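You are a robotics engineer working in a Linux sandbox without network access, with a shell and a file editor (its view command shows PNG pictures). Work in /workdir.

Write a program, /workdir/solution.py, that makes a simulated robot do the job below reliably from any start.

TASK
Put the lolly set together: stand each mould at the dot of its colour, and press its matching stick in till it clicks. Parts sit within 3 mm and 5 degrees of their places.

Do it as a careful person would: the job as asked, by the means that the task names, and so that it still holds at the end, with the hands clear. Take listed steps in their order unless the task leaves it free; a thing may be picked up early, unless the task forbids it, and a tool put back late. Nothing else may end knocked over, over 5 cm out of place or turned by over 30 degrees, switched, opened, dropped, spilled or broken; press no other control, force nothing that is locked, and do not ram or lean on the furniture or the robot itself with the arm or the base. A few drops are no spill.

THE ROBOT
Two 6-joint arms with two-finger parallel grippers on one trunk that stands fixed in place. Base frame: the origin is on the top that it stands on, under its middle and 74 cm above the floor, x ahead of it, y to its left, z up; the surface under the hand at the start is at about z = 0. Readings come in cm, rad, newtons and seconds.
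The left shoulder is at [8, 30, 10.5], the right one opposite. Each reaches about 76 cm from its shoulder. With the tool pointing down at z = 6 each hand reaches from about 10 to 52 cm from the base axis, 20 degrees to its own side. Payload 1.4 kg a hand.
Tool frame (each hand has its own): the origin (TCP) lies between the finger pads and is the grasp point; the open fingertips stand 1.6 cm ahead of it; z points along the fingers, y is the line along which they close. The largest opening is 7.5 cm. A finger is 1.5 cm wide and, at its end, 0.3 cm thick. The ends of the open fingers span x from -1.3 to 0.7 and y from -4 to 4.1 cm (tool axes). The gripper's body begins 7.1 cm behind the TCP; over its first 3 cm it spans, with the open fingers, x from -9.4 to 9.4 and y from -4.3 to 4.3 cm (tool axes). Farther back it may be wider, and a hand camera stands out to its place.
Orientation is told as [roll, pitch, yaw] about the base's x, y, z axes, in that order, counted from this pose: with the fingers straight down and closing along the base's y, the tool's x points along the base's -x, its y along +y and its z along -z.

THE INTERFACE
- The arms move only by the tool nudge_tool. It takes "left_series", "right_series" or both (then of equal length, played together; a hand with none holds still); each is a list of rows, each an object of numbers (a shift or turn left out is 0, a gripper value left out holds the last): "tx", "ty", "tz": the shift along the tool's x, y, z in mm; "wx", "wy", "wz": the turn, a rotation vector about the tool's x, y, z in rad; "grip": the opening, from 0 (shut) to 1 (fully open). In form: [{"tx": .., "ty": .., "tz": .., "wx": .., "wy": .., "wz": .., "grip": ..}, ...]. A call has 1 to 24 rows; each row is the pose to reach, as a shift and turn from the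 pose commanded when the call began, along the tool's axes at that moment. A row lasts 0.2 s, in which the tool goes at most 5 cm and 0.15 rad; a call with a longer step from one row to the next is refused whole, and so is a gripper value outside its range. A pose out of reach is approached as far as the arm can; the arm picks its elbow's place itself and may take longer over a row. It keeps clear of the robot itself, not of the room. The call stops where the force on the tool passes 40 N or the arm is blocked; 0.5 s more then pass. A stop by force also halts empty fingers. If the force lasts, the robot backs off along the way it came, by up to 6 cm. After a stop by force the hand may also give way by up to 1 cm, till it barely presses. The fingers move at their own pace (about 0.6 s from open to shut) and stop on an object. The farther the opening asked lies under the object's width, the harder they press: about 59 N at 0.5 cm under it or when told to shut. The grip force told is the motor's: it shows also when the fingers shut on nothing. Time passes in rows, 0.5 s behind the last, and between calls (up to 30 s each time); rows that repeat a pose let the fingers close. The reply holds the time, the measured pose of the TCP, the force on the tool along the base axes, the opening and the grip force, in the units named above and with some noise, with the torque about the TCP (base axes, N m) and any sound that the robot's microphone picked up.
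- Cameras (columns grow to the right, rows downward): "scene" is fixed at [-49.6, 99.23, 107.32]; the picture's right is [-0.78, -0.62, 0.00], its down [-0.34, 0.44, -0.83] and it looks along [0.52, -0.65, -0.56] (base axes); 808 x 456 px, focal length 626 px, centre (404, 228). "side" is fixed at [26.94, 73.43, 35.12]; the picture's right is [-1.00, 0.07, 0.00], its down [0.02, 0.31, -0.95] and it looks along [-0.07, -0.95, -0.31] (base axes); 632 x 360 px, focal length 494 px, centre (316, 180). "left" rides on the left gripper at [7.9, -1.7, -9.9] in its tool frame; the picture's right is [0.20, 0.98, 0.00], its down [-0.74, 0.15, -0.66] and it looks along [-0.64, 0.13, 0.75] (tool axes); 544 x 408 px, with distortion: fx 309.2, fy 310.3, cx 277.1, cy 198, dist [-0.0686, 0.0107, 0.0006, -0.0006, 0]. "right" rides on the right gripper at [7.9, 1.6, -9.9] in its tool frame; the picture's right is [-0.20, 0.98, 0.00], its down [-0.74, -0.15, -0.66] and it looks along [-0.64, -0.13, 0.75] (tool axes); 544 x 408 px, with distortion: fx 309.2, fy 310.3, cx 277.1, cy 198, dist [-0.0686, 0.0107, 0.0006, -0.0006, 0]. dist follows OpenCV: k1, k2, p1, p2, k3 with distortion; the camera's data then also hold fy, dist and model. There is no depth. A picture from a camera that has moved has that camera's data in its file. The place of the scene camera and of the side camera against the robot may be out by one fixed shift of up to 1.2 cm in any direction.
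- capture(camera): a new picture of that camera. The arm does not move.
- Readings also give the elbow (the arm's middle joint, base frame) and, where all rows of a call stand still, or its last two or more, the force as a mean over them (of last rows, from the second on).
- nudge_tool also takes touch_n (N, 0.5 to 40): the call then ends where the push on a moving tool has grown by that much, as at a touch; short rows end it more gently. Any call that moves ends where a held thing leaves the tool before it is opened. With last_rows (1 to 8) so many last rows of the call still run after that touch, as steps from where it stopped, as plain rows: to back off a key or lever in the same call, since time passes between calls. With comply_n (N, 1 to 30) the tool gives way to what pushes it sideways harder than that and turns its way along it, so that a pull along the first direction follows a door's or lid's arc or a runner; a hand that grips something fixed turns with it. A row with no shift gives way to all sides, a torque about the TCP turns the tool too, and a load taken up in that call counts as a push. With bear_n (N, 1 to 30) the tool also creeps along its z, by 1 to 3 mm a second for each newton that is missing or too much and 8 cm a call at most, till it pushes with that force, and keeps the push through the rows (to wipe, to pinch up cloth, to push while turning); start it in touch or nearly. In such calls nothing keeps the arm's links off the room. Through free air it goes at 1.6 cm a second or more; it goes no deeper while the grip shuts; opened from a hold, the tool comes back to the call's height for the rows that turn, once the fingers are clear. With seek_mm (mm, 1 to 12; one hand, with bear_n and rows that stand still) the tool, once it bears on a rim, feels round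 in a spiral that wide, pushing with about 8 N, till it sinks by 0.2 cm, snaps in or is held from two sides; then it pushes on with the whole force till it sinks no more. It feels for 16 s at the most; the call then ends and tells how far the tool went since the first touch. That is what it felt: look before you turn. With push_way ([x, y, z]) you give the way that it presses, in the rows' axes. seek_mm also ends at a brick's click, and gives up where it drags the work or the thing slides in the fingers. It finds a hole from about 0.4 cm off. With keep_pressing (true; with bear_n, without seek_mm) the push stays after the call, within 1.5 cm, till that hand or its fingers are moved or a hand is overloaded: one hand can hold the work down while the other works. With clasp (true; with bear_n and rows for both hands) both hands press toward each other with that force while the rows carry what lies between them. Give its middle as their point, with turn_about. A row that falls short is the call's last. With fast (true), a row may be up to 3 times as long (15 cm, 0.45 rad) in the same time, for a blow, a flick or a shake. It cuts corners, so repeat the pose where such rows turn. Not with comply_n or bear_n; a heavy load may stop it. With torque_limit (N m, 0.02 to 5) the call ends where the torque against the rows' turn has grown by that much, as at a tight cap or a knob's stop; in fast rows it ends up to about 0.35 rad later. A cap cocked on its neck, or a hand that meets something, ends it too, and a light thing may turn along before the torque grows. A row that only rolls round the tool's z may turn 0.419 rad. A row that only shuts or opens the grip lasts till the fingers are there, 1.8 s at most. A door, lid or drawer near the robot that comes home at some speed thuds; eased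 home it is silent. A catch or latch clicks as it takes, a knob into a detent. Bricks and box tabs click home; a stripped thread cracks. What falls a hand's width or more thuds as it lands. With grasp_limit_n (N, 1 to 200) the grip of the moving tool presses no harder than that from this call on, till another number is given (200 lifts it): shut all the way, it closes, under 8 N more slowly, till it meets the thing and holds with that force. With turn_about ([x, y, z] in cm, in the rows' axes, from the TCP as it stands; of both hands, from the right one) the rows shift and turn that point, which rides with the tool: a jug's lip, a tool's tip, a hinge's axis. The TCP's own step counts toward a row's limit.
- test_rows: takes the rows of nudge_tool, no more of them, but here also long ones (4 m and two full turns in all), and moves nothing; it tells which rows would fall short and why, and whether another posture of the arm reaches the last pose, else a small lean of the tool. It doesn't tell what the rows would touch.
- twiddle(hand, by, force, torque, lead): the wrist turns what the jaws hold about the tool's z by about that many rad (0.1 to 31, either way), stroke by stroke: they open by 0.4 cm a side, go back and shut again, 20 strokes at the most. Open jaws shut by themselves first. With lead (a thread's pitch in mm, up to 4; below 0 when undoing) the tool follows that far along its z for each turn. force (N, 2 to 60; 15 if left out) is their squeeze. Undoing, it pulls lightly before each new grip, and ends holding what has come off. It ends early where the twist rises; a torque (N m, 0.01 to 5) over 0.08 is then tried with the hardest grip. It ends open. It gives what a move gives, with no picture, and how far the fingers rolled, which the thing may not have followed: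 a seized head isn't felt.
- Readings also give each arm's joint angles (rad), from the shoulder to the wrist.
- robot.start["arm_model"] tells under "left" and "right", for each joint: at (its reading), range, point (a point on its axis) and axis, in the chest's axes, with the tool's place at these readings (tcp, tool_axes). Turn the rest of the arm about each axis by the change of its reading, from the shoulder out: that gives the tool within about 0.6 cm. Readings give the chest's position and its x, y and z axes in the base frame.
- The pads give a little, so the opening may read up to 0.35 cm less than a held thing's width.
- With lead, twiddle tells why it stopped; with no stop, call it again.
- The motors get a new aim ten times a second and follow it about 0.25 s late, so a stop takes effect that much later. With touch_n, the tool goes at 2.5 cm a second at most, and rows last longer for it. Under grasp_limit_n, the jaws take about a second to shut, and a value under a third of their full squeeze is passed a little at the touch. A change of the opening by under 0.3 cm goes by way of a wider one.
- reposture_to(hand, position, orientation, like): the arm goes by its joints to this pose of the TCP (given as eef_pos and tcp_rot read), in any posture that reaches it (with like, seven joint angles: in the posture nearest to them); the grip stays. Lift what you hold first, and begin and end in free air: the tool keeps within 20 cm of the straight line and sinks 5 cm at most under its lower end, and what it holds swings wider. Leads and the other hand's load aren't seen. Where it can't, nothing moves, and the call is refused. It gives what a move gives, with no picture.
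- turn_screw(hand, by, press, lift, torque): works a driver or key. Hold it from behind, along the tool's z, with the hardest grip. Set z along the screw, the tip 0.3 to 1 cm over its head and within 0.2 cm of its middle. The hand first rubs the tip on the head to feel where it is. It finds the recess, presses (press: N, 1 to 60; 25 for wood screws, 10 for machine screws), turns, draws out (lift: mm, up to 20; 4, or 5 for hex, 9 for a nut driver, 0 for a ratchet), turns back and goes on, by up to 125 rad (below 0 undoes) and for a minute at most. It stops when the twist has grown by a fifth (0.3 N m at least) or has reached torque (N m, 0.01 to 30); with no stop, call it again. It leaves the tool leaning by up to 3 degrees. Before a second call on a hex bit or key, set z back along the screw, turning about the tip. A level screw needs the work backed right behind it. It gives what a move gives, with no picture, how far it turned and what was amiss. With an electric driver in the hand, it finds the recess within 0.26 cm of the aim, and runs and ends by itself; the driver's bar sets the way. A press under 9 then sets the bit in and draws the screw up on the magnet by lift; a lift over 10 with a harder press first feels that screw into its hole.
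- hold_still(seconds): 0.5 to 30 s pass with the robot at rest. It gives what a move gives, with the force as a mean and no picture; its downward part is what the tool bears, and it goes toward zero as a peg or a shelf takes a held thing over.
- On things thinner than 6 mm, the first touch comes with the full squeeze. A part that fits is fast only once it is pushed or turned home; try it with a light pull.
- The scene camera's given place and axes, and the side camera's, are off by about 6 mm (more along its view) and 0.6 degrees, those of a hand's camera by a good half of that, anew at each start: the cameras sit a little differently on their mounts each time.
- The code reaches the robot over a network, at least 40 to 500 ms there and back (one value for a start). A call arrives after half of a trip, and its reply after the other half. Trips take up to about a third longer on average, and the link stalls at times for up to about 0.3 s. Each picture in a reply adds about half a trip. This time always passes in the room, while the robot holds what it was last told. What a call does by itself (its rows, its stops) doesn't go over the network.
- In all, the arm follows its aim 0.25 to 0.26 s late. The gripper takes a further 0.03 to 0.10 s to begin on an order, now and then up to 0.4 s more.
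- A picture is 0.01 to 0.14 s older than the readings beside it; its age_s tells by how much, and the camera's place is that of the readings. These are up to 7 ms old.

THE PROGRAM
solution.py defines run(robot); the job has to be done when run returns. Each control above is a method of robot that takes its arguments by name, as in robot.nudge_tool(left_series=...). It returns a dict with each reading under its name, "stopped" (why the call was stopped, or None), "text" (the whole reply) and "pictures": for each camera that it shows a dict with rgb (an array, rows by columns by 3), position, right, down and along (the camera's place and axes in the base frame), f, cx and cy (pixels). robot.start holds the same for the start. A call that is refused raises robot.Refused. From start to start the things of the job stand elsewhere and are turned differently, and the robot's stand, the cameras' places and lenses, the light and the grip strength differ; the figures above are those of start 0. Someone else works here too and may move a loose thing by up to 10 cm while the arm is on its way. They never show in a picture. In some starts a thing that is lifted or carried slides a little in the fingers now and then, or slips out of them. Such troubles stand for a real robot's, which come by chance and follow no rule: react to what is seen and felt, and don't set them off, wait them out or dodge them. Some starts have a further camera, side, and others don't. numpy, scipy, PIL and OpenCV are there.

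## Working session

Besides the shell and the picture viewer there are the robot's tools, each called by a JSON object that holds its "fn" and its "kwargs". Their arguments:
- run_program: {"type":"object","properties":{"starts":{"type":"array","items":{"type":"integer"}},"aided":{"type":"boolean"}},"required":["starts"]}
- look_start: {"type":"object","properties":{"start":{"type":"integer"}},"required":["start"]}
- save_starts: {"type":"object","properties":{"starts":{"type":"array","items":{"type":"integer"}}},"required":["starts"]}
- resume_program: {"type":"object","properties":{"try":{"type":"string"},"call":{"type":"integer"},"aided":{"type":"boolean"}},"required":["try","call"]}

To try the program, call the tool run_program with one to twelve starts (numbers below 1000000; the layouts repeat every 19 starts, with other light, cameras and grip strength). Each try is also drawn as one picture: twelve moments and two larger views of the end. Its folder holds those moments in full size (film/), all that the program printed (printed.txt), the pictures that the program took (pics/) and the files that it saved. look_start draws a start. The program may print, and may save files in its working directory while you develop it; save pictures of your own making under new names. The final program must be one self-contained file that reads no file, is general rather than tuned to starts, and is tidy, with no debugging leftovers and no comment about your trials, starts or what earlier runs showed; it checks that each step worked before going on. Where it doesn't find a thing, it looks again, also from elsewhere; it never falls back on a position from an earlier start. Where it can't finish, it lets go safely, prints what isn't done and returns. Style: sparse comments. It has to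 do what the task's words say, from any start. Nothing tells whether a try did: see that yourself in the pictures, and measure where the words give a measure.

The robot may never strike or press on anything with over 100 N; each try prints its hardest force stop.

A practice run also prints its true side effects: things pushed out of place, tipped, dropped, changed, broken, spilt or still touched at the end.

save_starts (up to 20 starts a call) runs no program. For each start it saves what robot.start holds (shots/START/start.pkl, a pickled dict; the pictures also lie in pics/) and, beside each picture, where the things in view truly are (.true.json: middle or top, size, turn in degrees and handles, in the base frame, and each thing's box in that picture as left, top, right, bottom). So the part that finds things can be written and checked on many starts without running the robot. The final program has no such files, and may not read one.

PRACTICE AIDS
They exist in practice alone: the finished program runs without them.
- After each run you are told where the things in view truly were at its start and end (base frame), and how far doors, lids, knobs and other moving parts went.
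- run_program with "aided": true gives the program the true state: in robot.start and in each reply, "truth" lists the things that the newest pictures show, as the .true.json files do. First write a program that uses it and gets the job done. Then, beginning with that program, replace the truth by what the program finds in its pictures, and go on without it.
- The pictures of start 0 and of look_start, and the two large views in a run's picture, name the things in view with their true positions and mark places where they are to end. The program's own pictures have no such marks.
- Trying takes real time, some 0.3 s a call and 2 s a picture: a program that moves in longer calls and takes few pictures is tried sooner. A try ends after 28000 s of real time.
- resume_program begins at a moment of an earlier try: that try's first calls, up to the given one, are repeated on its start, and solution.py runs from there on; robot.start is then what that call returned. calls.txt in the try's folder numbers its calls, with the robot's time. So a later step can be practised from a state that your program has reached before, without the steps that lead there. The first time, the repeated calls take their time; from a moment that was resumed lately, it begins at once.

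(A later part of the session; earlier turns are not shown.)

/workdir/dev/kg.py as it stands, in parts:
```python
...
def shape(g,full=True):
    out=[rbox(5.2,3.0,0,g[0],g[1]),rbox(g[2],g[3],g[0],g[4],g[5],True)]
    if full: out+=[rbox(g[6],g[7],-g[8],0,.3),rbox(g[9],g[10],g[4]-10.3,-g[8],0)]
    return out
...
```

```bash
cd /workdir/runs/008_start4; cut -c1-190 trace.txt | head -130
```

```text
#0 t=0.0 == survey []
calibrate True [  8.32  -1.71 -10.71]
  #1 l n=4 at [39.93 29.54 17.41] off [ 0.13 -0.05 -0.59] [-0.01  0.72 -0.12] F [-0.1  0.1 -0.4] w 7.52 
#1 t=1.6 == travel ['left']
  #2 l n=15 at [34.26 22.86 17.75] off [ 0.13 -0.06 -0.25] [-0.34  0.39  0.43] F [ 1.5 -0.1  1.4] w 7.52 
  #3 find red mould 0.97 mid [37.7   7.38  2.7 ] zaxis [-0.08 -1.    0.02] xhead -4.5 ([37.2, 8.4, 2.0], -96.0)
  #3 find yellow mould 0.97 mid [28.8  20.66  2.16] zaxis [-0.09 -1.   -0.01] xhead -5.4 ([28.6, 21.8, 2.0], -96.0)
  #3 find green mould 0.90 mid [27.58  8.01  1.85] zaxis [-0.1 -1.  -0. ] xhead -5.6 ([27.2, 9.5, 2.0], -96.0)
  #3 find blue mould 0.92 mid [38.81 19.67  2.18] zaxis [-0.07 -1.    0.01] xhead -4.1 ([38.5, 20.8, 2.0], -96.0)
#3 t=5.2 == travel ['left']
  #4 l n=7 at [34.23 10.71 18.1 ] off [ 0.1  -0.21  0.1 ] [-0.56  0.15 -0.08] F [-2.2  1.3 -1.9] w 7.52 
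#5 t=7.9 == travel ['left']
  #6 l n=9 at [26.16 23.73 17.02] off [ 0.16 -0.27  0.02] [ 0.    0.11 -0.09] F [ 1.4 -0.3  0.7] w 7.52 
calibrate True [  7.97   1.84 -10.24]
  #7 r n=3 at [ 20.11 -52.1   17.58] off [ 0.1   0.03 -0.42] [0.7  0.52 0.1 ] F [ 0.2  0.6 -1.2] w 7.52 
#7 t=11.9 == travel ['right']
  #8 r n=18 at [ 28.75 -16.25  18.09] off [-0.25 -0.25  0.09] [ 0.1  -0.24  0.04] F [-1.8 -0.7 -1.8] w 7.52 
  #9 stand [0.46, 0.93] [ 34.4  -13.1    0.03] 17.4 bend [ 0.03 -0.57 -0.02] ([34.3, -13.0, 3.2], 18.0)
  #9 find red stick 0.11 mid [ 50.29 -18.53   8.77] zaxis [0.01 0.01 1.  ] xhead 175.7 ([33.7, -47.4, 7.0], -81.0)
  #9 find yellow stick 0.45 mid [ 46.94 -47.29   7.66] zaxis [ 0.   -0.03  1.  ] xhead 13.9 ([46.0, -45.6, 7.0], -81.0)
  #9 find green stick: none
  #9 find blue stick 0.22 mid [ 41.13 -48.6    8.21] zaxis [ 0.   -0.01  1.  ] xhead 97.1 ([39.9, -46.5, 7.0], -81.0)
#9 t=16.1 == travel ['right']
  #10 r n=15 at [ 34.1  -40.26  17.94] off [-0.19  0.04 -0.06] [-0.27 -0.1   0.73] F [-1.7  2.5 -1.6] w 7.52 
  #11 find red stick 0.67 mid [ 33.57 -47.8    8.14] zaxis [0.01 0.03 1.  ] xhead 8.1 ([33.7, -47.4, 7.0], -81.0)
  #11 find green stick 0.53 mid [ 27.28 -48.85   8.  ] zaxis [0.01 0.01 1.  ] xhead 7.2 ([27.6, -48.4, 7.0], -81.0)
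  #11 find blue stick 0.58 mid [ 39.8  -46.96   8.08] zaxis [0.01 0.03 1.  ] xhead 7.8 ([39.9, -46.5, 7.0], -81.0)
#11 t=20.6 == travel ['right']
  #12 r n=13 at [ 31.   -44.97  17.83] off [ 0.    0.03 -0.17] [0.36 0.62 0.14] F [ 1.2 -0.4  1.5] w 7.52 
#13 t=24.5 == travel ['right']
  #14 r n=12 at [ 20.14 -30.1   17.99] off [ 0.14 -0.1  -0.01] [ 0.14 -0.14  0.04] F [ 0.2 -1.5  0.8] w 7.52 
#14 t=27.7 == stand_mould ['red']
#14 t=27.7 == pick ['left', 'mould', 'red']
#14 t=27.7 == travel ['left']
  #15 l n=12 at [37.96  9.84 10.75] off [0.09 0.26 0.25] [ 0.38 -0.14  0.54] F [-1.3  0.6  0.2] w 7.52 
  #16 find red mould 0.96 mid [37.05  7.45  2.44] zaxis [-0.09 -1.    0.01] xhead -5.0 ([37.2, 8.4, 2.0], -96.0)
  #17 l n=4 at [37.4   9.76  6.71] off [ 0.16  0.12 -0.03] [0.41 0.19 0.25] F [ 0.4 -0.9  0.3] w 7.52 
  #18 l n=2 at [37.25  9.74  6.55] off [ 0.17  0.21 -0.23] [0.73 0.72 0.41] F [ 2.1 -0.6  0.5] w 7.52 
  #19 l n=2 at [37.17  9.61  6.64] off [ 0.1   0.18 -0.33] [0.71 0.61 0.35] F [ 2.1 -0.4 -0.4] w 7.52 
  #20 find red mould 0.90 mid [36.96  7.66  2.48] zaxis [-0.09 -1.    0.03] xhead -5.1 ([37.2, 8.4, 2.0], -96.0)
  #21 l n=4 at [37.26  9.73  3.88] off [ 0.11 -0.12  0.6 ] [-0.37 -0.74  0.09] F [-0.2 -0.5  0.6] w 7.52 
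  #22 l n=2 at [37.15  9.8   3.15] off [ 0.1  -0.18  0.47] [-0.36 -0.52  0.14] F [-1.9  0.8  1.1] w 7.52 
  #23 find red mould 0.90 mid [37.    7.97  2.3 ] zaxis [-0.09 -1.    0.04] xhead -4.9 ([37.2, 8.4, 2.0], -96.0)
  #24 l n=2 at [37.1 10.1  2.9] off [ 0.02 -0.23  0.27] [-0.11 -0.16 -0.02] F [ 0.4 -0.5  1.1] w 7.52 
  #25 l n=2 at [37.21 10.24  2.92] off [ 0.04 -0.15  0.09] [ 0.14  0.21 -0.06] F [ 0.  -0.8 -0.3] w 7.52 
  #26 l n=2 at [37.15 10.26  2.79] off [ 0.   -0.05 -0.22] [ 0.38  0.47 -0.13] F [ 1.9 -2.   0.2] w 7.52 
  #27 l n=4 at [37.18 10.24  2.8 ] off [ 0.03 -0.07 -0.21] [ 0.26  0.37 -0.16] F [ 1.6 -1.9  0.1] w 4.33 
  #28 l n=3 at [36.95 10.41  4.22] off [-0.2   0.1  -0.79] [ 0.6   0.95 -0.15] F [-0.4 -0.6 -1.5] w 4.33 
  #29 l n=4 at [37.26 10.21  6.93] off [-0.12  0.07 -0.66] [ 0.72  1.05 -0.18] F [-0.4 -0.1 -1.3] w 4.33 
  #30 l n=4 at [37.25 10.22  9.3 ] off [-0.05  0.05 -0.66] [ 0.53  0.79 -0.1 ] F [-0.3  0.4 -1.5] w 4.33 
  #31 load 1.00 tool in part [ 0.01  0.63 -6.73] [-78.6  -77.44 -63.96]
#31 t=46.6 == hand_over []
#31 t=46.6 == travel ['left']
  #32 l n=9 at [24.32  5.07 13.63] off [ 0.31  0.2  -0.03] [0.79 0.32 0.24] F [ 1.3 -0.5 -0.5] w 4.33 
  #33 load 0.99 tool in part [ 0.01  0.69 -6.8 ] [-78.36 -77.26 -64.16]
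#33 t=49.2 == travel ['right']
  #34 r n=12 at [23.09 -7.97 21.64] off [ 0.23  0.01 -0.14] [-0.42  0.15 -0.42] F [ 1.8 -1.5  1.3] w 4.81 
  #36 r n=5 at [24.3  -3.7  18.46] off [ 0.01 -0.11  0.36] [-0.1  -0.37 -0.  ] F [-0.2 -0.8  1.3] w 4.81 
  #37 r n=2 at [24.26 -3.6  18.13] off [-0.01 -0.13  0.39] [-0.05 -0.53  0.  ] F [ 0.8 -0.9  1.1] w 4.81 
  #39 r n=4 at [25.1   0.07 16.05] off [ 0.02 -0.27  0.28] [ 0.17 -0.32  0.28] F [0.1 0.  1. ] w 4.81 
  #40 r n=2 at [25.13  0.38 15.79] off [ 0.08 -0.23  0.3 ] [ 0.05 -0.59  0.13] F [-0.5 -0.6  1.3] w 4.81 
  #42 r n=4 at [25.12  0.48 15.8 ] off [ 0.07 -0.13  0.31] [ 0.3  -0.46  0.26] F [-0.3 -1.1  0.9] w 2.49 
  #43 l n=4 at [24.27  5.04 13.62] off [ 0.26  0.17 -0.04] [0.79 0.48 0.36] F [ 1.5 -1.4  0.8] w 7.5 
  #44 l n=4 at [24.41 10.74 16.01] off [ 0.06 -0.01 -0.34] [0.39 0.41 0.05] F [-1.5 -0.2 -2.3] w 7.5 
  #45 load 1.00 tool in part [ 0.19 -0.   -0.49] [ -0.13 -10.45  -0.43]
#45 t=63.0 == travel ['left']
  #46 l n=13 at [25.8  23.92 16.99] off [-0.2  -0.08 -0.01] [-0.36  0.15 -0.27] F [-1.6  1.6 -2.2] w 7.5 
#46 t=66.5 == travel ['right']
  #47 r n=13 at [32.26 -5.71 17.26] off [ 0.01 -0.11  0.02] [ 0.33  0.07 -0.53] F [-1.9 -0.9 -1.2] w 2.49 
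  #48 load 0.64 tool in part [ 0.1   0.03 -0.39] [  0.7  -10.37   1.08]
  #48 stand [0.97, 0.97] [ 34.32 -13.05   0.11] 17.5 bend [ 0.47 -0.42 -0.1 ] ([34.3, -13.0, 3.2], 18.0)
  #48 MEASURE [ 0.14 -0.19  8.35] [-0.8   0.04 -2.21] tip [ 0.13 -0.32 -0.45]
  #49 r n=3 at [32.17 -5.52 15.88] off [ 0.11 -0.07 -0.32] [-0.67  0.52 -0.39] F [2.1 1.7 1.3] w 2.49 
  #50 r n=2 at [32.05 -5.59 16.22] off [ 0.1  -0.1  -0.31] [-1.06  0.43 -0.24] F [1.6 1.6 0.1] w 2.49 
  #51 load 0.95 tool in part [ 0.15  0.02 -0.45] [ -0.28 -10.32   0.63]
  #51 stand [0.97, 0.97] [ 34.28 -13.03   0.16] 17.4 bend [ 0.63 -0.46 -0.13] ([34.3, -13.0, 3.2], 18.0)
  #51 MEASURE [-0.05 -0.06  7.3 ] [ 0.38 -0.05  0.74] tip [-0.04 -0.   -1.5 ]
  #52 r n=2 at [32.02 -5.46 15.42] off [ 0.04 -0.04 -0.31] [-0.38  0.49  0.2 ] F [1.9 0.9 0.8] w 2.49 
  #53 r n=2 at [31.97 -5.61 15.41] off [-0.07 -0.12 -0.32] [-0.31  0.58  0.14] F [-0.6 -0.4 -0.3] w 2.49 
  #54 r n=2 at [32.05 -5.56 15.54] off [-0.09 -0.16 -0.2 ] [-0.08  0.54  0.11] F [-1.2 -2.3 -2. ] w 2.49 
  #55 load 0.95 tool in part [ 0.14  0.03 -0.43] [ -0.34 -10.33   0.54]
  #55 stand [0.98, 0.98] [ 34.31 -13.04   0.15] 17.3 bend [ 0.55 -0.49 -0.11] ([34.3, -13.0, 3.2], 18.0)
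  #55 MEASURE [-0.07 -0.02  6.62] [ 0.34 -0.13  0.14] tip [-0.05  0.03 -2.18]
  #56 r n=2 at [32.11 -5.56 15.54] off [-0.09 -0.2   0.03] [ 0.17  0.12 -0.2 ] F [-1.1 -0.8 -0.6] w 2.49 
  #57 r n=2 at [32.14 -5.55 15.4 ] off [-0.06 -0.23  0.11] [ 0.16 -0.07 -0.19] F [-0.4 -1.1 -0.8] w 2.49 
  #58 r n=2 at [32.17 -5.51 15.4 ] off [-0.   -0.21  0.19] [ 0.31 -0.35 -0.16] F [-0.7 -0.8 -0.8] w 2.49 
  #59 load 0.92 tool in part [ 0.13  0.03 -0.43] [ -0.34 -10.37   0.52]
  #59 stand [0.98, 0.98] [ 34.3  -13.01   0.16] 17.4 bend [ 0.58 -0.37 -0.12] ([34.3, -13.0, 3.2], 18.0)
  #59 MEASURE [ 0.07 -0.03  6.47] [ 0.02 -0.14 -0.02] tip [ 0.09 -0.03 -2.33]
  #60 r n=3 at [32.25 -5.39 13.88] off [ 0.16 -0.1   0.14] [ 0.19 -0.3  -0.14] F [0.3 1.1 1. ] w 2.49 
  #61 r n=2 at [32.12 -5.55 13.57] off [ 0.19 -0.16 -0.23] [-0.31  0.18 -0.16] F [0.9 1.1 0.9] w 2.49 
  #62 r n=2 at [32.08 -5.52 13.59] off [ 0.18 -0.18 -0.57] [-0.8   0.65 -0.18] F [ 1.   1.1 -0.2] w 2.49 
  #63 load 0.90 tool in part [-0.06  0.12 -0.26] [ 0.62 -8.94  1.49]
  #63 stand [0.98, 0.98] [ 34.28 -13.     0.17] 17.3 bend [ 0.53 -0.48 -0.11] ([34.3, -13.0, 3.2], 18.0)
  #63 MEASURE [ 0.19 -0.13  4.49] [-1.14 -0.94 -0.99] tip [ 0.33 -0.3  -4.31]
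  #64 r n=3 at [32.07 -5.44 12.48] off [ 0.39 -0.16 -0.19] [-0.98 -0.51 -0.31] F [2.1 1.9 0.8] w 2.49 
  #65 r n=2 at [32.06 -5.45 12.35] off [ 0.6  -0.16  0.05] [-0.75 -1.29 -0.37] F [3.1 1.9 2.1] w 2.49 
  #66 r n=2 at [32.01 -5.41 12.32] off [ 0.75 -0.12  0.27] [-0.59 -2.02 -0.44] F [1.7 0.3 1.9] w 2.49 
  #67 load 0.76 tool in part [-0.15  0.16 -0.18] [ 0.62 -8.41  1.48]
  #67 stand [0.99, 0.99] [ 34.21 -12.94   0.16] 17.4 bend [ 0.67 -0.55 -0.13] ([34.3, -13.0, 3.2], 18.0)
  #67 MEASURE [ 0.31 -0.11  3.14] [-0.2  -1.36 -0.15] tip [ 0.52 -0.14 -5.66]
  #68 r n=3 at [31.89 -5.35 10.83] off [ 0.96 -0.07  0.41] [-0.14 -2.64 -0.51] F [0.6 0.6 0.5] w 2.49 
  #69 r n=2 at [31.68 -5.37 10.44] off [ 0.97 -0.05  0.17] [ 0.01 -2.39 -0.52] F [-0.2 -2.6 -1. ] w 2.49 
  #70 r n=2 at [31.67 -5.36 10.46] off [ 0.96 -0.02 -0.06] [ 0.17 -2.14 -0.55] F [ 0.3 -0.5 -1.8] w 2.49 
  #71 load 0.52 tool in part [ 0.09  0.1  -0.38] [  0.28 -10.36   1.49]
  #71 stand [0.99, 0.99] [ 33.91 -12.87   0.16] 18.7 bend [ 0.66 -0.69 -0.13] ([34.1, -13.0, 3.2], 19.0)
  #71 MEASURE [ 0.21 -0.07  1.48] [ 0.57  1.99 -1.32] tip [-0.09  0.02 -7.32]
  #72 r n=2 at [31.51 -5.35  9.45] off [ 1.01 -0.01 -0.29] [-0.24 -1.59 -0.84] F [ 3.3  1.2 -0.2] w 2.49 
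  #73 r n=2 at [31.22 -5.38  9.62] off [ 0.77 -0.03 -0.35] [-0.34 -1.34 -0.94] F [2.8 0.8 0.3] w 2.49 
  #74 r n=2 at [31.23 -5.39  9.62] off [ 0.55 -0.05 -0.42] [-0.46 -1.1  -0.93] F [ 0.4 -1.1 -1.5] w 2.49 
  #75 load 0.59 tool in part [-0.05  0.11 -0.27] [ 1.15 -9.26  1.91]
  #75 stand [0.99, 0.99] [ 33.73 -12.85   0.19] 20.1 bend [ 0.78 -0.44 -0.15] ([33.9, -13.0, 3.2], 21.0)
  #75 MEASURE [ 0.26 -0.04  0.51] [-0.99 -0.58 -1.82] tip [ 0.34 -0.19 -8.29]
  #76 r n=2 at [31.22 -5.45  9.43] off [ 0.8  -0.07 -0.1 ] [-0.92 -1.79 -0.7 ] F [3.5 2.4 0.9] w 2.49 
  #77 r n=2 at [31.19 -5.42  9.36] off [ 1.02 -0.05  0.14] [-0.97 -2.53 -0.64] F [3.9 1.9 3.9] w 2.49 
  #78 r n=2 at [31.15 -5.47  9.35] off [ 1.2  -0.08  0.38] [-0.61 -3.54 -0.76] F [1.3 1.1 2.6] w 2.49 
  #79 load 0.60 tool in part [-0.12  0.12 -0.2 ] [ 1.27 -8.84  1.62]
  #79 stand [0.96, 0.96] [ 33.63 -12.81   0.15] 20.3 bend [ 0.75 -0.53 -0.15] ([33.8, -12.9, 3.2], 21.0)
  #79 MEASURE [ 0.33 -0.18  0.21] [-0.11 -1.59 -0.04] tip [ 0.58 -0.19 -8.59]
  #80 r n=2 at [31.14 -5.48  9.32] off [ 1.57 -0.14  0.85] [-0.11 -4.93 -0.82] F [ 0.8 -1.   3.4] w 2.49 
  #81 r n=2 at [31.11 -5.46  9.28] off [ 1.91 -0.18  1.29] [ 0.31 -6.1  -0.76] F [ 0.6 -1.5  4.1] w 2.49 
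  #82 r n=2 at [31.09 -5.43  9.27] off [ 2.22 -0.19  1.72] [ 0.35 -6.81 -0.71] F [ 0.6 -2.3  6.8] w 2.49 
  #83 load 0.60 tool in part [-0.1   0.11 -0.23] [ 1.32 -9.02  1.67]
  #83 stand [0.95, 0.95] [ 33.56 -12.77   0.09] 20.5 bend [ 0.77 -0.82 -0.16] ([33.8, -12.9, 3.2], 21.0)
  #83 MEASURE [ 0.35 -0.17  0.21] [-0.25 -0.79 -0.29] tip [ 0.47 -0.21 -8.59]
#83 t=100.2 == release []
  #84 r n=4 at [29.89 -5.23  8.25] off [1.02 0.01 0.7 ] [ 0.59 -2.94 -0.12] F [ 1.1 -1.9  3.8] w 4.2 
  #85 r n=5 at [29.87 -5.39 12.29] off [-0.02 -0.16 -0.46] [-0.5   0.48 -0.14] F [-1.7  0.1 -0.9] w 4.2 
#86 t=103.8 == stand_mould ['yellow']
#86 t=103.8 == pick ['left', 'mould', 'yellow']
```

```bash
cd /workdir; cat > dev/ov.py <<'E'
import sys,cv2,numpy as np,glob
# ov.py run cols scale [x,y,w,h] n...
run=glob.glob(f'/workdir/runs/{sys.argv[1]}*')[0]; cols=int(sys.argv[2]); sc=float(sys.argv[3]); rest=sys.argv[4:]
box=None
if ',' in rest[0]: box=[2*int(x) for x in rest[0].split(',')]; rest=rest[1:]
ims=[]
for n in rest:
    a=cv2.imread(f'{run}/ov/{int(n):03d}.jpg')
    if box: a=a[box[1]:box[1]+box[3],box[0]:box[0]+box[2]]
    a=cv2.resize(a,None,fx=sc/2,fy=sc/2,interpolation=cv2.INTER_AREA if sc<2 else cv2.INTER_CUBIC)
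    cv2.putText(a,n,(4,14),0,.5,(0,0,0),3);cv2.putText(a,n,(4,14),0,.5,(255,255,255),1); ims.append(a)
h=max(a.shape[0] for a in ims); w=max(a.shape[1] for a in ims)
M=np.zeros(((len(ims)+cols-1)//cols*h,cols*w,3),np.uint8)
for i,a in enumerate(ims): M[i//cols*h:i//cols*h+a.shape[0], i%cols*w:i%cols*w+a.shape[1]]=a
cv2.imwrite('/workdir/v/a.png',M)
E
python dev/ov.py 008 4 2.5 190,20,160,240 51 59 63 67 71 75 83 86
```

```text
(no output)
```

View /workdir/v/a.png

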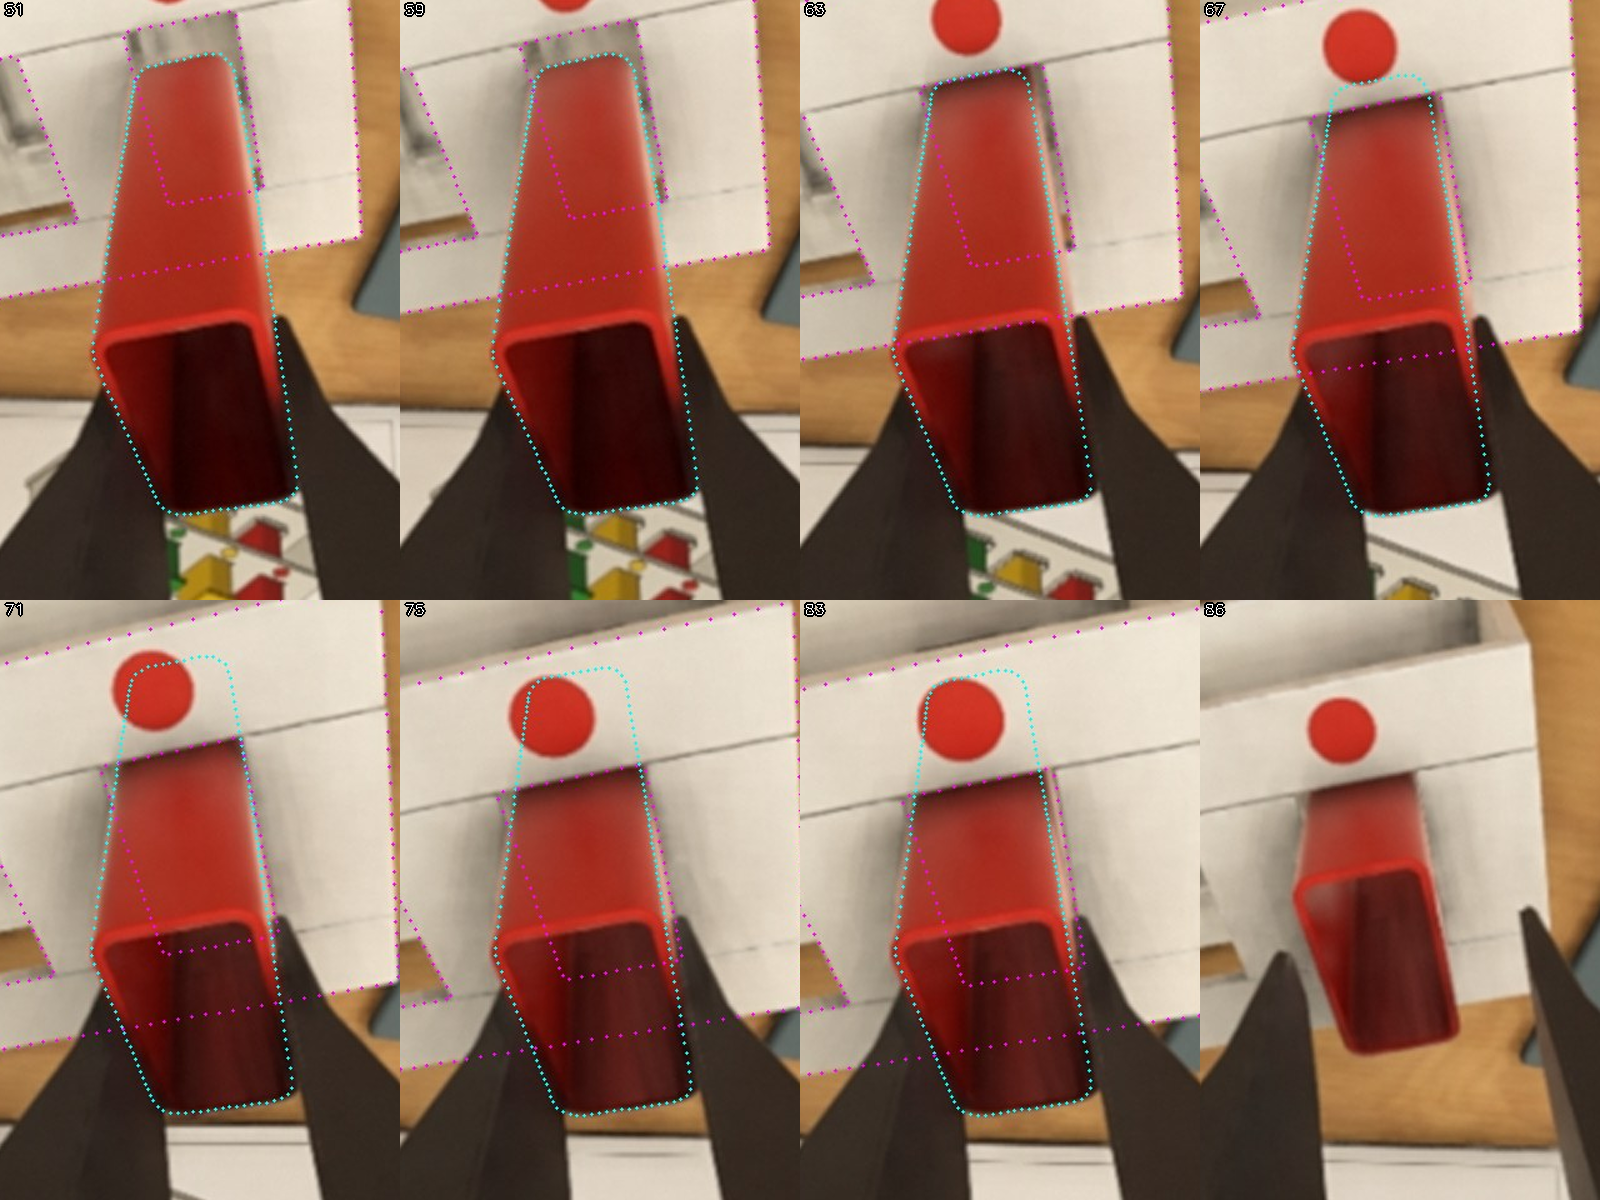

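```bash
cd /workdir/runs/008_start4; cut -c1-170 trace.txt | sed -n 130,225p | grep -v " l n="; cd /workdir; python dev/ov.py 008 3 1 9 11 35 114 118 121
```

```text
#86 t=103.8 == pick ['left', 'mould', 'yellow']
#86 t=103.8 == travel ['left']
  #88 find yellow mould 0.96 mid [28.68 21.2   2.4 ] zaxis [-0.08 -1.    0.03] xhead -4.7 ([28.6, 21.8, 2.0], -96.0)
  #91 find yellow mould 0.95 mid [28.63 21.41  2.42] zaxis [-0.08 -1.    0.03] xhead -4.7 ([28.6, 21.8, 2.0], -96.0)
  #94 find yellow mould 0.88 mid [28.55 21.49  2.31] zaxis [-0.08 -1.    0.04] xhead -4.8 ([28.6, 21.8, 2.0], -96.0)
  #102 load 0.84 tool in part [ 0.02  0.85 -6.68] [-79.88 -77.81 -64.26]
#102 t=122.4 == hand_over []
#102 t=122.4 == travel ['left']
  #104 load 0.98 tool in part [-0.    0.84 -6.7 ] [-80.2  -77.82 -64.07]
#104 t=125.6 == travel ['right']
  #105 r n=12 at [22.98 -7.99 21.38] off [ 0.12  0.01 -0.15] [-0.63 -0.08  0.36] F [ 1.  -0.5  2. ] w 4.81 
  #107 r n=5 at [24.46 -3.61 18.24] off [ 0.07 -0.01  0.27] [ 0.17 -0.35  0.3 ] F [ 0.6 -1.5  0.6] w 4.81 
  #108 r n=2 at [24.41 -3.63 17.82] off [ 0.1  -0.03  0.12] [ 0.36 -0.19  0.3 ] F [-0.2 -0.8  1.4] w 4.81 
  #109 r n=2 at [24.36 -3.57 17.64] off [ 0.07  0.   -0.2 ] [-0.09 -0.08 -0.04] F [-0.6 -0.2 -0.6] w 4.81 
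  #110 r n=2 at [24.33 -3.62 17.67] off [ 0.02 -0.02 -0.5 ] [-0.42  0.06 -0.2 ] F [-0.7  0.9 -1.6] w 4.81 
  #112 r n=5 at [25.32  0.25 15.85] off [ 0.03 -0.12  0.35] [ 0.22 -0.19 -0.08] F [ 0.  -0.6  1.1] w 4.81 
  #113 r n=2 at [25.32  0.37 15.41] off [ 0.06 -0.13  0.27] [ 0.38 -0.37 -0.04] F [-0.2 -0.9  1.9] w 4.81 
  #115 r n=2 at [25.12  0.46 15.31] off [ 0.11  0.01 -0.1 ] [-0.05 -0.14 -0.16] F [2.1 0.8 1.8] w 4.81 
  #116 r n=2 at [25.07  0.37 15.43] off [ 0.12  0.06 -0.34] [-0.26  0.   -0.03] F [ 0.2  0.4 -0.3] w 4.81 
  #117 r n=2 at [25.06  0.34 15.68] off [ 0.11  0.09 -0.34] [-0.25 -0.23  0.12] F [ 1.   0.4 -0.9] w 4.81 
  #118 r n=4 at [25.08  0.3  15.68] off [ 0.13  0.05 -0.34] [-0.21 -0.01  0.  ] F [0.4 1.1 0.4] w 2.49 
  #121 load 0.57 tool in part [-0.05  0.06 -0.43] [ 0.27 -9.49  1.26]
#121 t=144.4 == travel ['left']
#122 t=147.8 == travel ['right']
  #123 r n=14 at [ 32.62 -10.29  17.38] off [0.04 0.   0.03] [ 0.04  0.1  -0.3 ] F [2.1 0.6 1.1] w 2.49 
  #124 load 0.64 tool in part [-0.25  0.09 -0.21] [ 0.24 -9.68  2.24]
  #124 stand [0.96, 0.96] [ 33.84 -12.95   0.08] 20.3 bend [ 0.46 -0.39 -0.1 ] ([33.8, -12.9, 3.2], 21.0)
  #124 MEASURE [0.03 0.23 8.31] [ 0.48  0.72 -1.09] tip [-0.08  0.3  -0.49]
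  #125 r n=3 at [ 32.73 -10.45  16.  ] off [ 0.1   0.07 -0.34] [-0.39  0.81 -0.63] F [2.4 2.7 0.7] w 2.49 
  #126 r n=2 at [ 32.62 -10.6   16.34] off [ 0.04 -0.01 -0.36] [-0.22  0.53 -0.29] F [2.5 1.8 0.1] w 2.49 
  #127 r n=2 at [ 32.54 -10.68  16.38] off [-0.09 -0.17 -0.34] [-0.31  0.45 -0.11] F [-1.2 -0.4 -1.3] w 2.49 
  #128 load 0.66 tool in part [-0.3   0.12 -0.15] [ 0.23 -9.89  2.72]
  #128 stand [0.98, 0.98] [ 33.84 -12.97   0.08] 20.2 bend [ 0.48 -0.44 -0.11] ([33.8, -12.9, 3.2], 21.0)
  #128 MEASURE [-0.14 -0.12  7.25] [-0.1   0.11 -0.19] tip [-0.15 -0.14 -1.55]
  #129 r n=2 at [ 32.7  -10.49  15.86] off [-0.02 -0.14 -0.11] [-0.21  0.24 -0.16] F [1.2 1.2 1.3] w 2.49 
  #130 r n=2 at [ 32.68 -10.53  15.51] off [ 0.04 -0.15 -0.23] [-0.28  0.14 -0.24] F [2.1 1.  1.1] w 2.49 
  #131 r n=2 at [ 32.67 -10.52  15.52] off [ 0.08 -0.15 -0.34] [-0.35  0.05 -0.31] F [2.3 0.7 1.2] w 2.49 
  #132 load 0.60 tool in part [-0.3   0.12 -0.14] [-0.06 -9.91  2.44]
  #132 stand [0.98, 0.98] [ 33.83 -12.93   0.09] 20.3 bend [ 0.47 -0.41 -0.11] ([33.8, -12.9, 3.2], 21.0)
  #132 MEASURE [ 0.05 -0.05  6.37] [ 0.19 -0.01  0.13] tip [ 0.05 -0.03 -2.43]
  #133 r n=2 at [ 32.66 -10.52  15.52] off [ 0.14 -0.18 -0.36] [-0.17  0.1  -0.18] F [ 0.9 -0.1 -0.2] w 2.49 
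  #134 r n=2 at [ 32.44 -10.51  15.54] off [-0.03 -0.21 -0.37] [-0.25  0.48  0.05] F [-0.5 -0.7 -2.2] w 2.49 
  #135 r n=2 at [ 32.57 -10.44  15.67] off [-0.06 -0.16 -0.24] [-0.23  0.47  0.27] F [-1.7 -0.9 -1.9] w 2.49 
  #136 load 0.61 tool in part [-0.31  0.12 -0.13] [-0.24 -9.95  2.17]
  #136 stand [0.99, 0.99] [ 33.82 -12.94   0.04] 20.4 bend [ 0.43 -0.44 -0.1 ] ([33.8, -12.9, 3.2], 21.0)
  #136 MEASURE [0.   0.06 6.56] [ 0.22 -0.    0.46] tip [ 0.    0.09 -2.24]
  #137 r n=3 at [ 32.64 -10.39  14.6 ] off [-0.01 -0.06  0.25] [ 0.29 -0.07  0.34] F [ 1.7 -0.2  3.8] w 2.49 
  #138 r n=2 at [ 32.65 -10.41  14.57] off [0.05 0.02 0.71] [ 0.71 -0.65  0.17] F [0.5 1.2 6.3] w 2.49 
  #139 r n=2 at [ 32.63 -10.39  14.54] off [0.1  0.13 1.14] [ 1.3  -1.35  0.12] F [1.2 0.7 7.8] w 2.49 
  #140 load 0.60 tool in part [-0.31  0.12 -0.13] [ -0.52 -10.08   1.88]
  #140 stand [0.98, 0.98] [ 33.84 -12.92   0.02] 20.3 bend [ 0.41 -0.58 -0.1 ] ([33.8, -12.9, 3.2], 21.0)
  #140 MEASURE [0.05 0.07 5.45] [ 0.58 -0.86  0.31] tip [ 0.18  0.16 -3.35]
  #141 r n=4 at [ 32.54 -10.54  14.39] off [0.03 0.06 3.44] [ 2.93 -3.18  0.27] F [-0.8 -1.  19.9] w 2.49 
  #142 r n=4 at [ 32.46 -10.51  13.92] off [-0.12  0.03  5.26] [ 4.27 -4.7   0.49] F [-3.2 -3.2 26.9] w 2.49 
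  #143 r n=3 at [ 32.83 -10.31  13.69] off [0.1  0.2  6.86] [ 5.55 -6.42  0.58] F [-4.8 -4.8 32.8] w 2.49 
  #144 load 0.64 tool in part [-0.4   0.15 -0.17] [ -0.28 -13.69   2.99]
  #144 stand [0.98, 0.98] [ 33.77 -12.9   -0.73] 20.3 bend [ 0.05 -1.74 -0.02] ([33.8, -12.9, 3.2], 21.0)
  #144 MEASURE [ 0.41 -0.01  5.39] [ 0.85  0.41 -0.99] tip [ 0.35  0.12 -3.41]
  #145 TEXT stopped in row 3 (right hand): the force on the tool passed its limit at 46 N (the readings are from after the stop); the commanded pose is now the measured o
  #145 r n=5 at [ 32.49 -10.61  14.37] off [ 0.15  0.04 11.44] [ 6.36 -5.65 -0.32] F [-0.9  0.   7.6] w 2.49 
  #146 TEXT None ['stops so far: 1, the hardest at 46 N']
  #146 r n=6 at [ 32.7  -10.36  13.79] off [0.26 0.1  4.  ] [ 2.92 -3.71 -0.51] F [-2.9 -4.  24.3] w 2.48 
  #147 TEXT stopped in row 6 (right hand): the force on the tool passed its limit at 40 N (the readings are from after the stop); the commanded pose is now the measured o
  #147 r n=6 at [36.   -8.78  8.2 ] off [3.82 1.78 2.4 ] [ 4.44 -9.22 -1.16] F [-0.2 -0.5 -0.4] w 2.48 
Traceback (most recent call last):
  File "solution.py", line 935, in run
    try: _run(Spy(robot))
         ~~~~^^^^^^^^^^^^
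  File "solution.py", line 859, in run
    Job(robot).run()
    ~~~~~~~~~~~~~~^^
  File "solution.py", line 852, in run
    self.stand_mould(colour)
    ~~~~~~~~~~~~~~~~^^^^^^^^
  File "solution.py", line 889, in new
    tr(f'#{_n[0]} t={s.left.readings["time"]} == {name}', [x.side if isinstance(x, Arm) else x for x in a if isinstance(x, (str, Arm))]); return old(s, *a, **k)
                                                                                                                                                 ~~~^^^^^^^^^^^^
  File "solution.py", line 828, in stand_mould
    self.measure()
Traceback (most recent call last):
  File "/workdir/dev/ov.py", line 10, in <module>
    a=cv2.resize(a,None,fx=sc/2,fy=sc/2,interpolation=cv2.INTER_AREA if sc<2 else cv2.INTER_CUBIC)
cv2.error: OpenCV(4.12.0) /io/opencv/modules/imgproc/src/resize.cpp:4208: error: (-215:Assertion failed) !ssize.empty() in function 'resize'
```

```bash
cd /workdir; python dev/ov.py 008 4 2.5 190,20,160,240 121 124 136 140; cp v/a.png v/b.png; python dev/ov.py 008 3 1 9 11 35 106 111 114; python -c "
import cv2,numpy as np
a=cv2.imread('v/a.png');b=cv2.imread('v/b.png');cv2.imwrite('v/a.png',np.vstack([a[:,:1600],b]))"
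```

```text
(no output)
```

View /workdir/v/a.png

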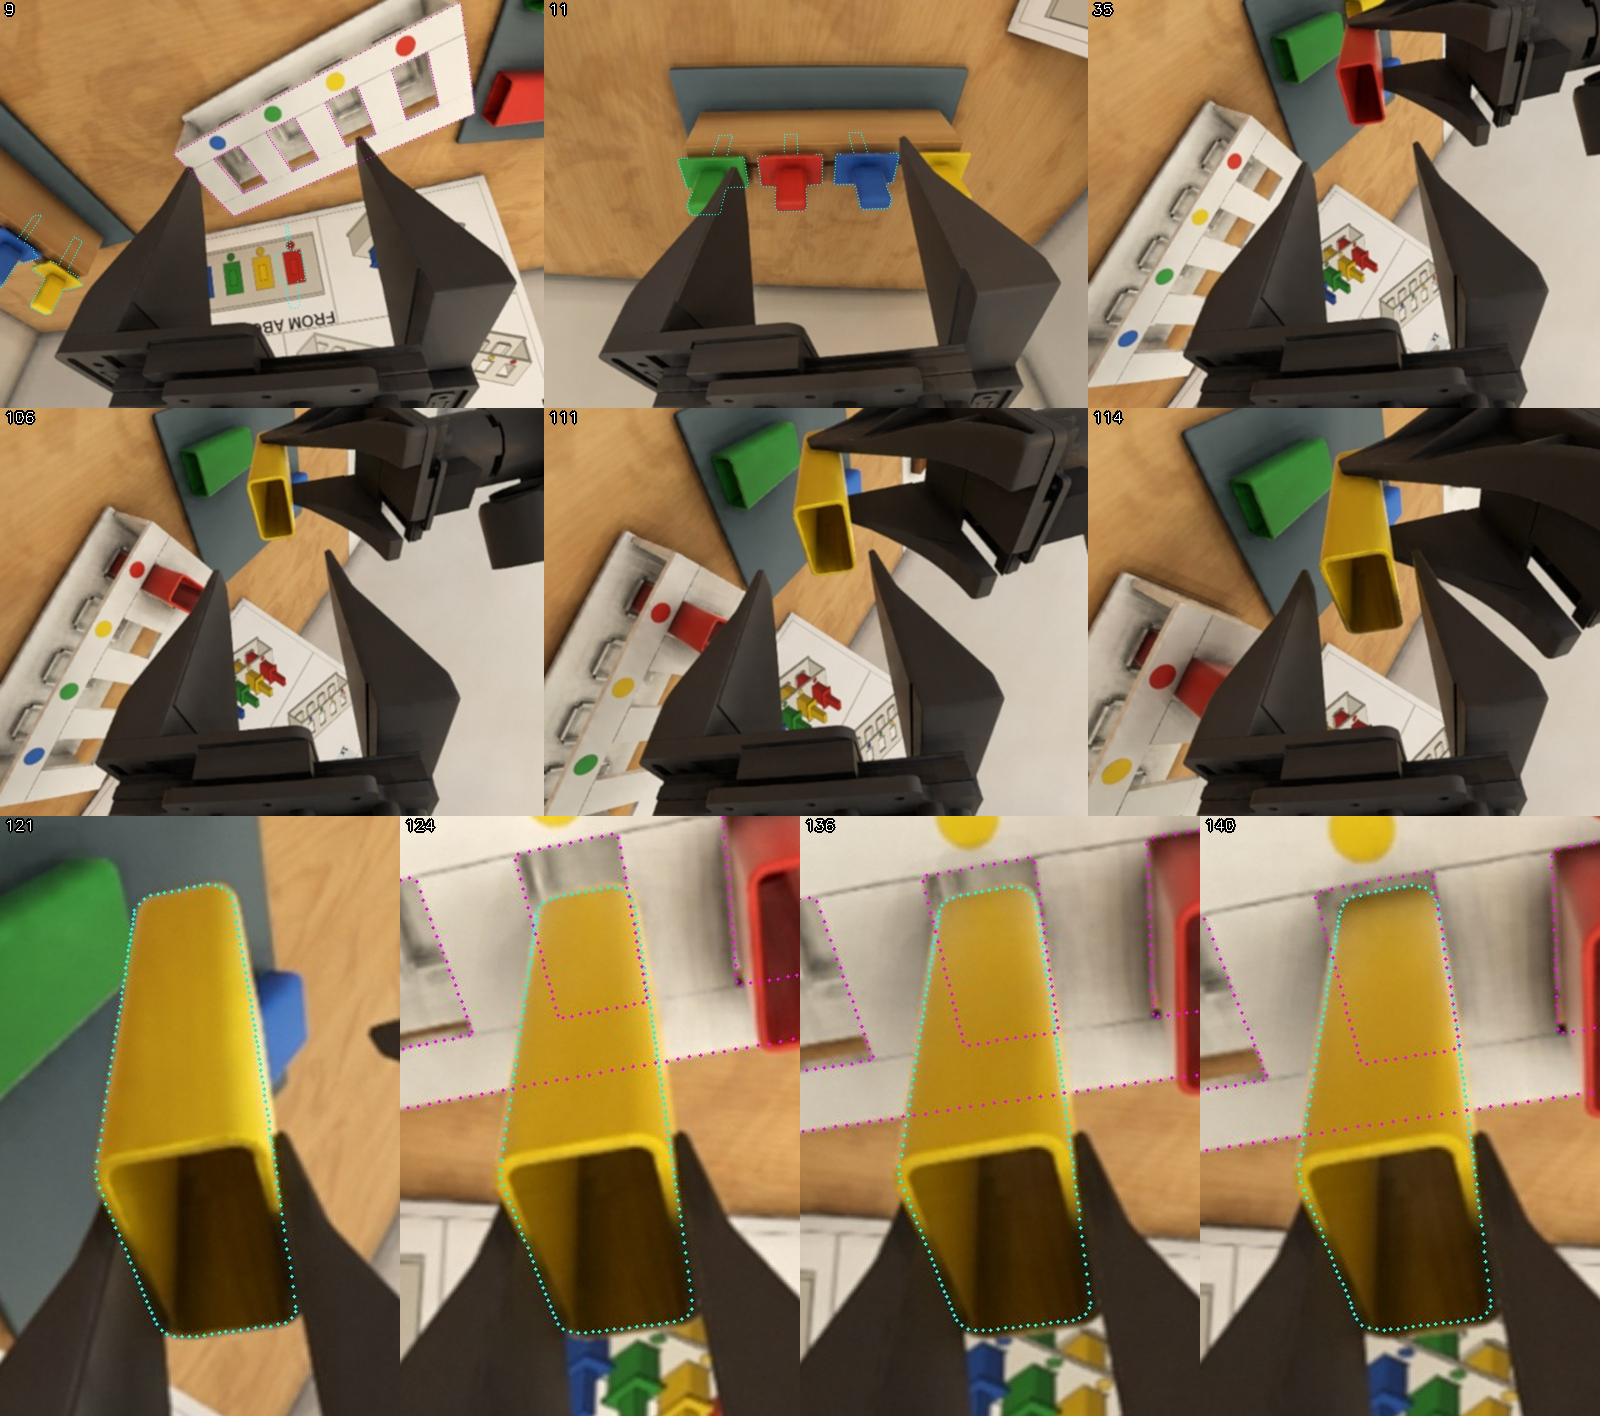

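```bash
cd /workdir; ls runs/008_start4/pics | sed -n 1,200p | grep png | tr '\n' ' '; python - <<'E'
import cv2,numpy as np,glob
np.set_printoptions(linewidth=220,suppress=True)
def prof(f,p,q):
    a=cv2.imread(f)[...,::-1].astype(np.float32)
    n=int(max(abs(p[0]-q[0]),abs(p[1]-q[1])))+1
    xs=np.linspace(p[0],q[0],n).round().astype(int); ys=np.linspace(p[1],q[1],n).round().astype(int)
    c=a[ys,xs]; h=cv2.cvtColor(c[None]/255,cv2.COLOR_RGB2HSV)[0]
    print(f[-14:],p,q); print(' h',h[:,0].round().astype(int)); print(' s',(h[:,1]*100).round().astype(int)); print(' v',(h[:,2]*100).round().astype(int))
fs=sorted(glob.glob('runs/008_start4/pics/*right.png'))
f=[x for x in fs if '/124' in x or '/125' in x][0]
prof(f,(280,100),(304,100)); prof(f,(230,100),(254,100)); prof(f,(290,212),(290,236)); prof(f,(262,40),(262,64)); prof(f,(262,145),(262,169)); prof(f,(290,140),(310,140))
E
```

```text
000_left.png 000_right.png 000_scene.png 000_side.png 004_left.png 006_left.png 012_right.png 014_right.png 017_right.png 021_left.png 025_left.png 029_left.png 038_left.png 041_left.png 043_right.png 047_right.png 050_right.png 055_right.png 059_right.png 063_right.png 067_right.png 072_right.png 076_right.png 081_right.png 086_right.png 090_right.png 095_right.png 099_right.png 103_right.png 105_left.png 109_left.png 112_left.png 122_left.png 124_left.png 126_right.png 132_right.png 136_right.png 144_right.png 147_right.png 152_right.png 156_right.png 161_right.png 165_right.png 169_right.png 174_right.png Traceback (most recent call last):
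  File "<stdin>", line 10, in <module>
IndexError: list index out of range
```

```bash
cd /workdir; cat > dev/prof.py <<'E'
import cv2,numpy as np,glob
np.set_printoptions(linewidth=220,suppress=True)
def prof(f,p,q):
    a=cv2.imread(f)[...,::-1].astype(np.float32)
    n=int(max(abs(p[0]-q[0]),abs(p[1]-q[1])))+1
    xs=np.linspace(p[0],q[0],n).round().astype(int); ys=np.linspace(p[1],q[1],n).round().astype(int)
    c=a[ys,xs]; h=cv2.cvtColor(c[None]/255,cv2.COLOR_RGB2HSV)[0]
    print(f[-14:],p,q)
    for k,m in enumerate((1,100,100)): print(' '+'hsv'[k],' '.join('%3d'%round(x*m) for x in h[:,k]))
E
python - <<'E'
import sys; sys.path.insert(0,'dev')
from prof import *
f='runs/008_start4/pics/147_right.png'
prof(f,(280,100),(304,100)); prof(f,(226,100),(250,100)); prof(f,(290,212),(290,236)); prof(f,(262,40),(262,64)); prof(f,(262,145),(262,169)); prof(f,(288,140),(310,140))
f='runs/008_start4/pics/072_right.png'
prof(f,(280,100),(304,100));prof(f,(280,212),(280,236))
E
```

```text
/147_right.png (280, 100) (304, 100)
 h  44  44  44  44  45  45  45  45  44  44  43  42  41  40  40  39  38  38  40  39  38  38  40  39  38
 s  85  84  84  83  83  82  81  80  76  71  64  57  50  40  29  20  16  15  14  15  14  14  14  15  15
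 v  79  80  81  82  83  84  86  87  89  92  95  95  95  92  89  87  87  89  89  91  91  91  91  91  90
/147_right.png (226, 100) (250, 100)
 h  38  38  36  36  37  39  38  37  38  38  37  38  39  40  40  41  42  42  42  42  42  42  42  43  43
 s  16  16  16  16  17  17  16  16  17  18  22  29  41  56  66  73  76  79  80  81  81  83  83  84  84
 v  80  81  80  80  80  79  78  78  78  78  80  81  80  77  75  75  75  75  75  76  76  76  77  76  76
/147_right.png (290, 212) (290, 236)
 h  37  37  36  37  37  37  36  37  36  36  37  38  39  40  44  58  76  82  79  80  94 104 110 110 113
 s  98 100 100 100 100 100 100 100 100 100 100  90  61  38  24  20  27  30  25  25  39  57  60  61  60
 v  25  25  25  25  25  25  24  25  25  25  26  31  43  59  73  67  55  50  56  51  35  29  31  32  33
/147_right.png (262, 40) (262, 64)
 h  38  39  38  37  37  38  38  39  40  41  42  43  43  43  43  43  43  43  43  43  43  43  43  43  43
 s  20  19  19  18  18  19  19  22  28  41  58  71  77  78  79  79  80  80  79  79  80  81  81  81  81
 v  71  72  72  73  73  73  75  76  79  82  80  79  79  80  80  79  79  79  80  80  80  79  78  79  79
/147_right.png (262, 145) (262, 169)
 h  43  43  44  44  45  47  48  49  48  47  45  41  35  35  36  35  36  37  36  37  37  36  37  37  37
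 s  90  90  90  92  94  91  86  85  83  79  83 100 100 100 100 100 100 100 100 100 100 100 100 100 100
 v  76  76  75  76  77  84  93  93  89  81  58  33  22  22  22  22  22  22  20  20  20  19  20  19  18
/147_right.png (288, 140) (310, 140)
 h  45  45  46  46  45  45  45  45  44  44  43  40  37  33  32  32  32  31  31  31  31  31  32
 s  89  88  87  86  84  82  78  75  72  70  67  64  62  58  57  57  57  57  57  58  58  57  57
 v  83  84  85  86  87  88  89  91  93  93  92  89  83  80  80  80  80  80  80  80  80  80  80
/072_right.png (280, 100) (304, 100)
 h   7   8   7   7   7   8   9  10  12  13  16  17  18  19  25  32  35  37  35  35  36  35  36  35  37
 s  78  78  77  75  75  74  72  68  61  52  43  38  33  29  23  17  15  14  14  14  15  15  14  14  14
 v  67  67  68  68  69  70  71  73  76  82  86  87  81  68  59  59  64  73  78  80  80  81  82  83  84
/072_right.png (280, 212) (280, 236)
 h   2   2   2   3   2   2   2   1   2   5   8  13  21  30  36  40  42  42  42  42  42  42  43  42  42
 s  98  96  96  98  98  96  96  98  98  98  74  45  28  27  41  63  74  80  83  86  84  84  86  85  83
 v  20  21  21  21  20  20  20  20  20  20  24  35  47  50  44  42  49  53  55  55  55  55  54  55  54
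```

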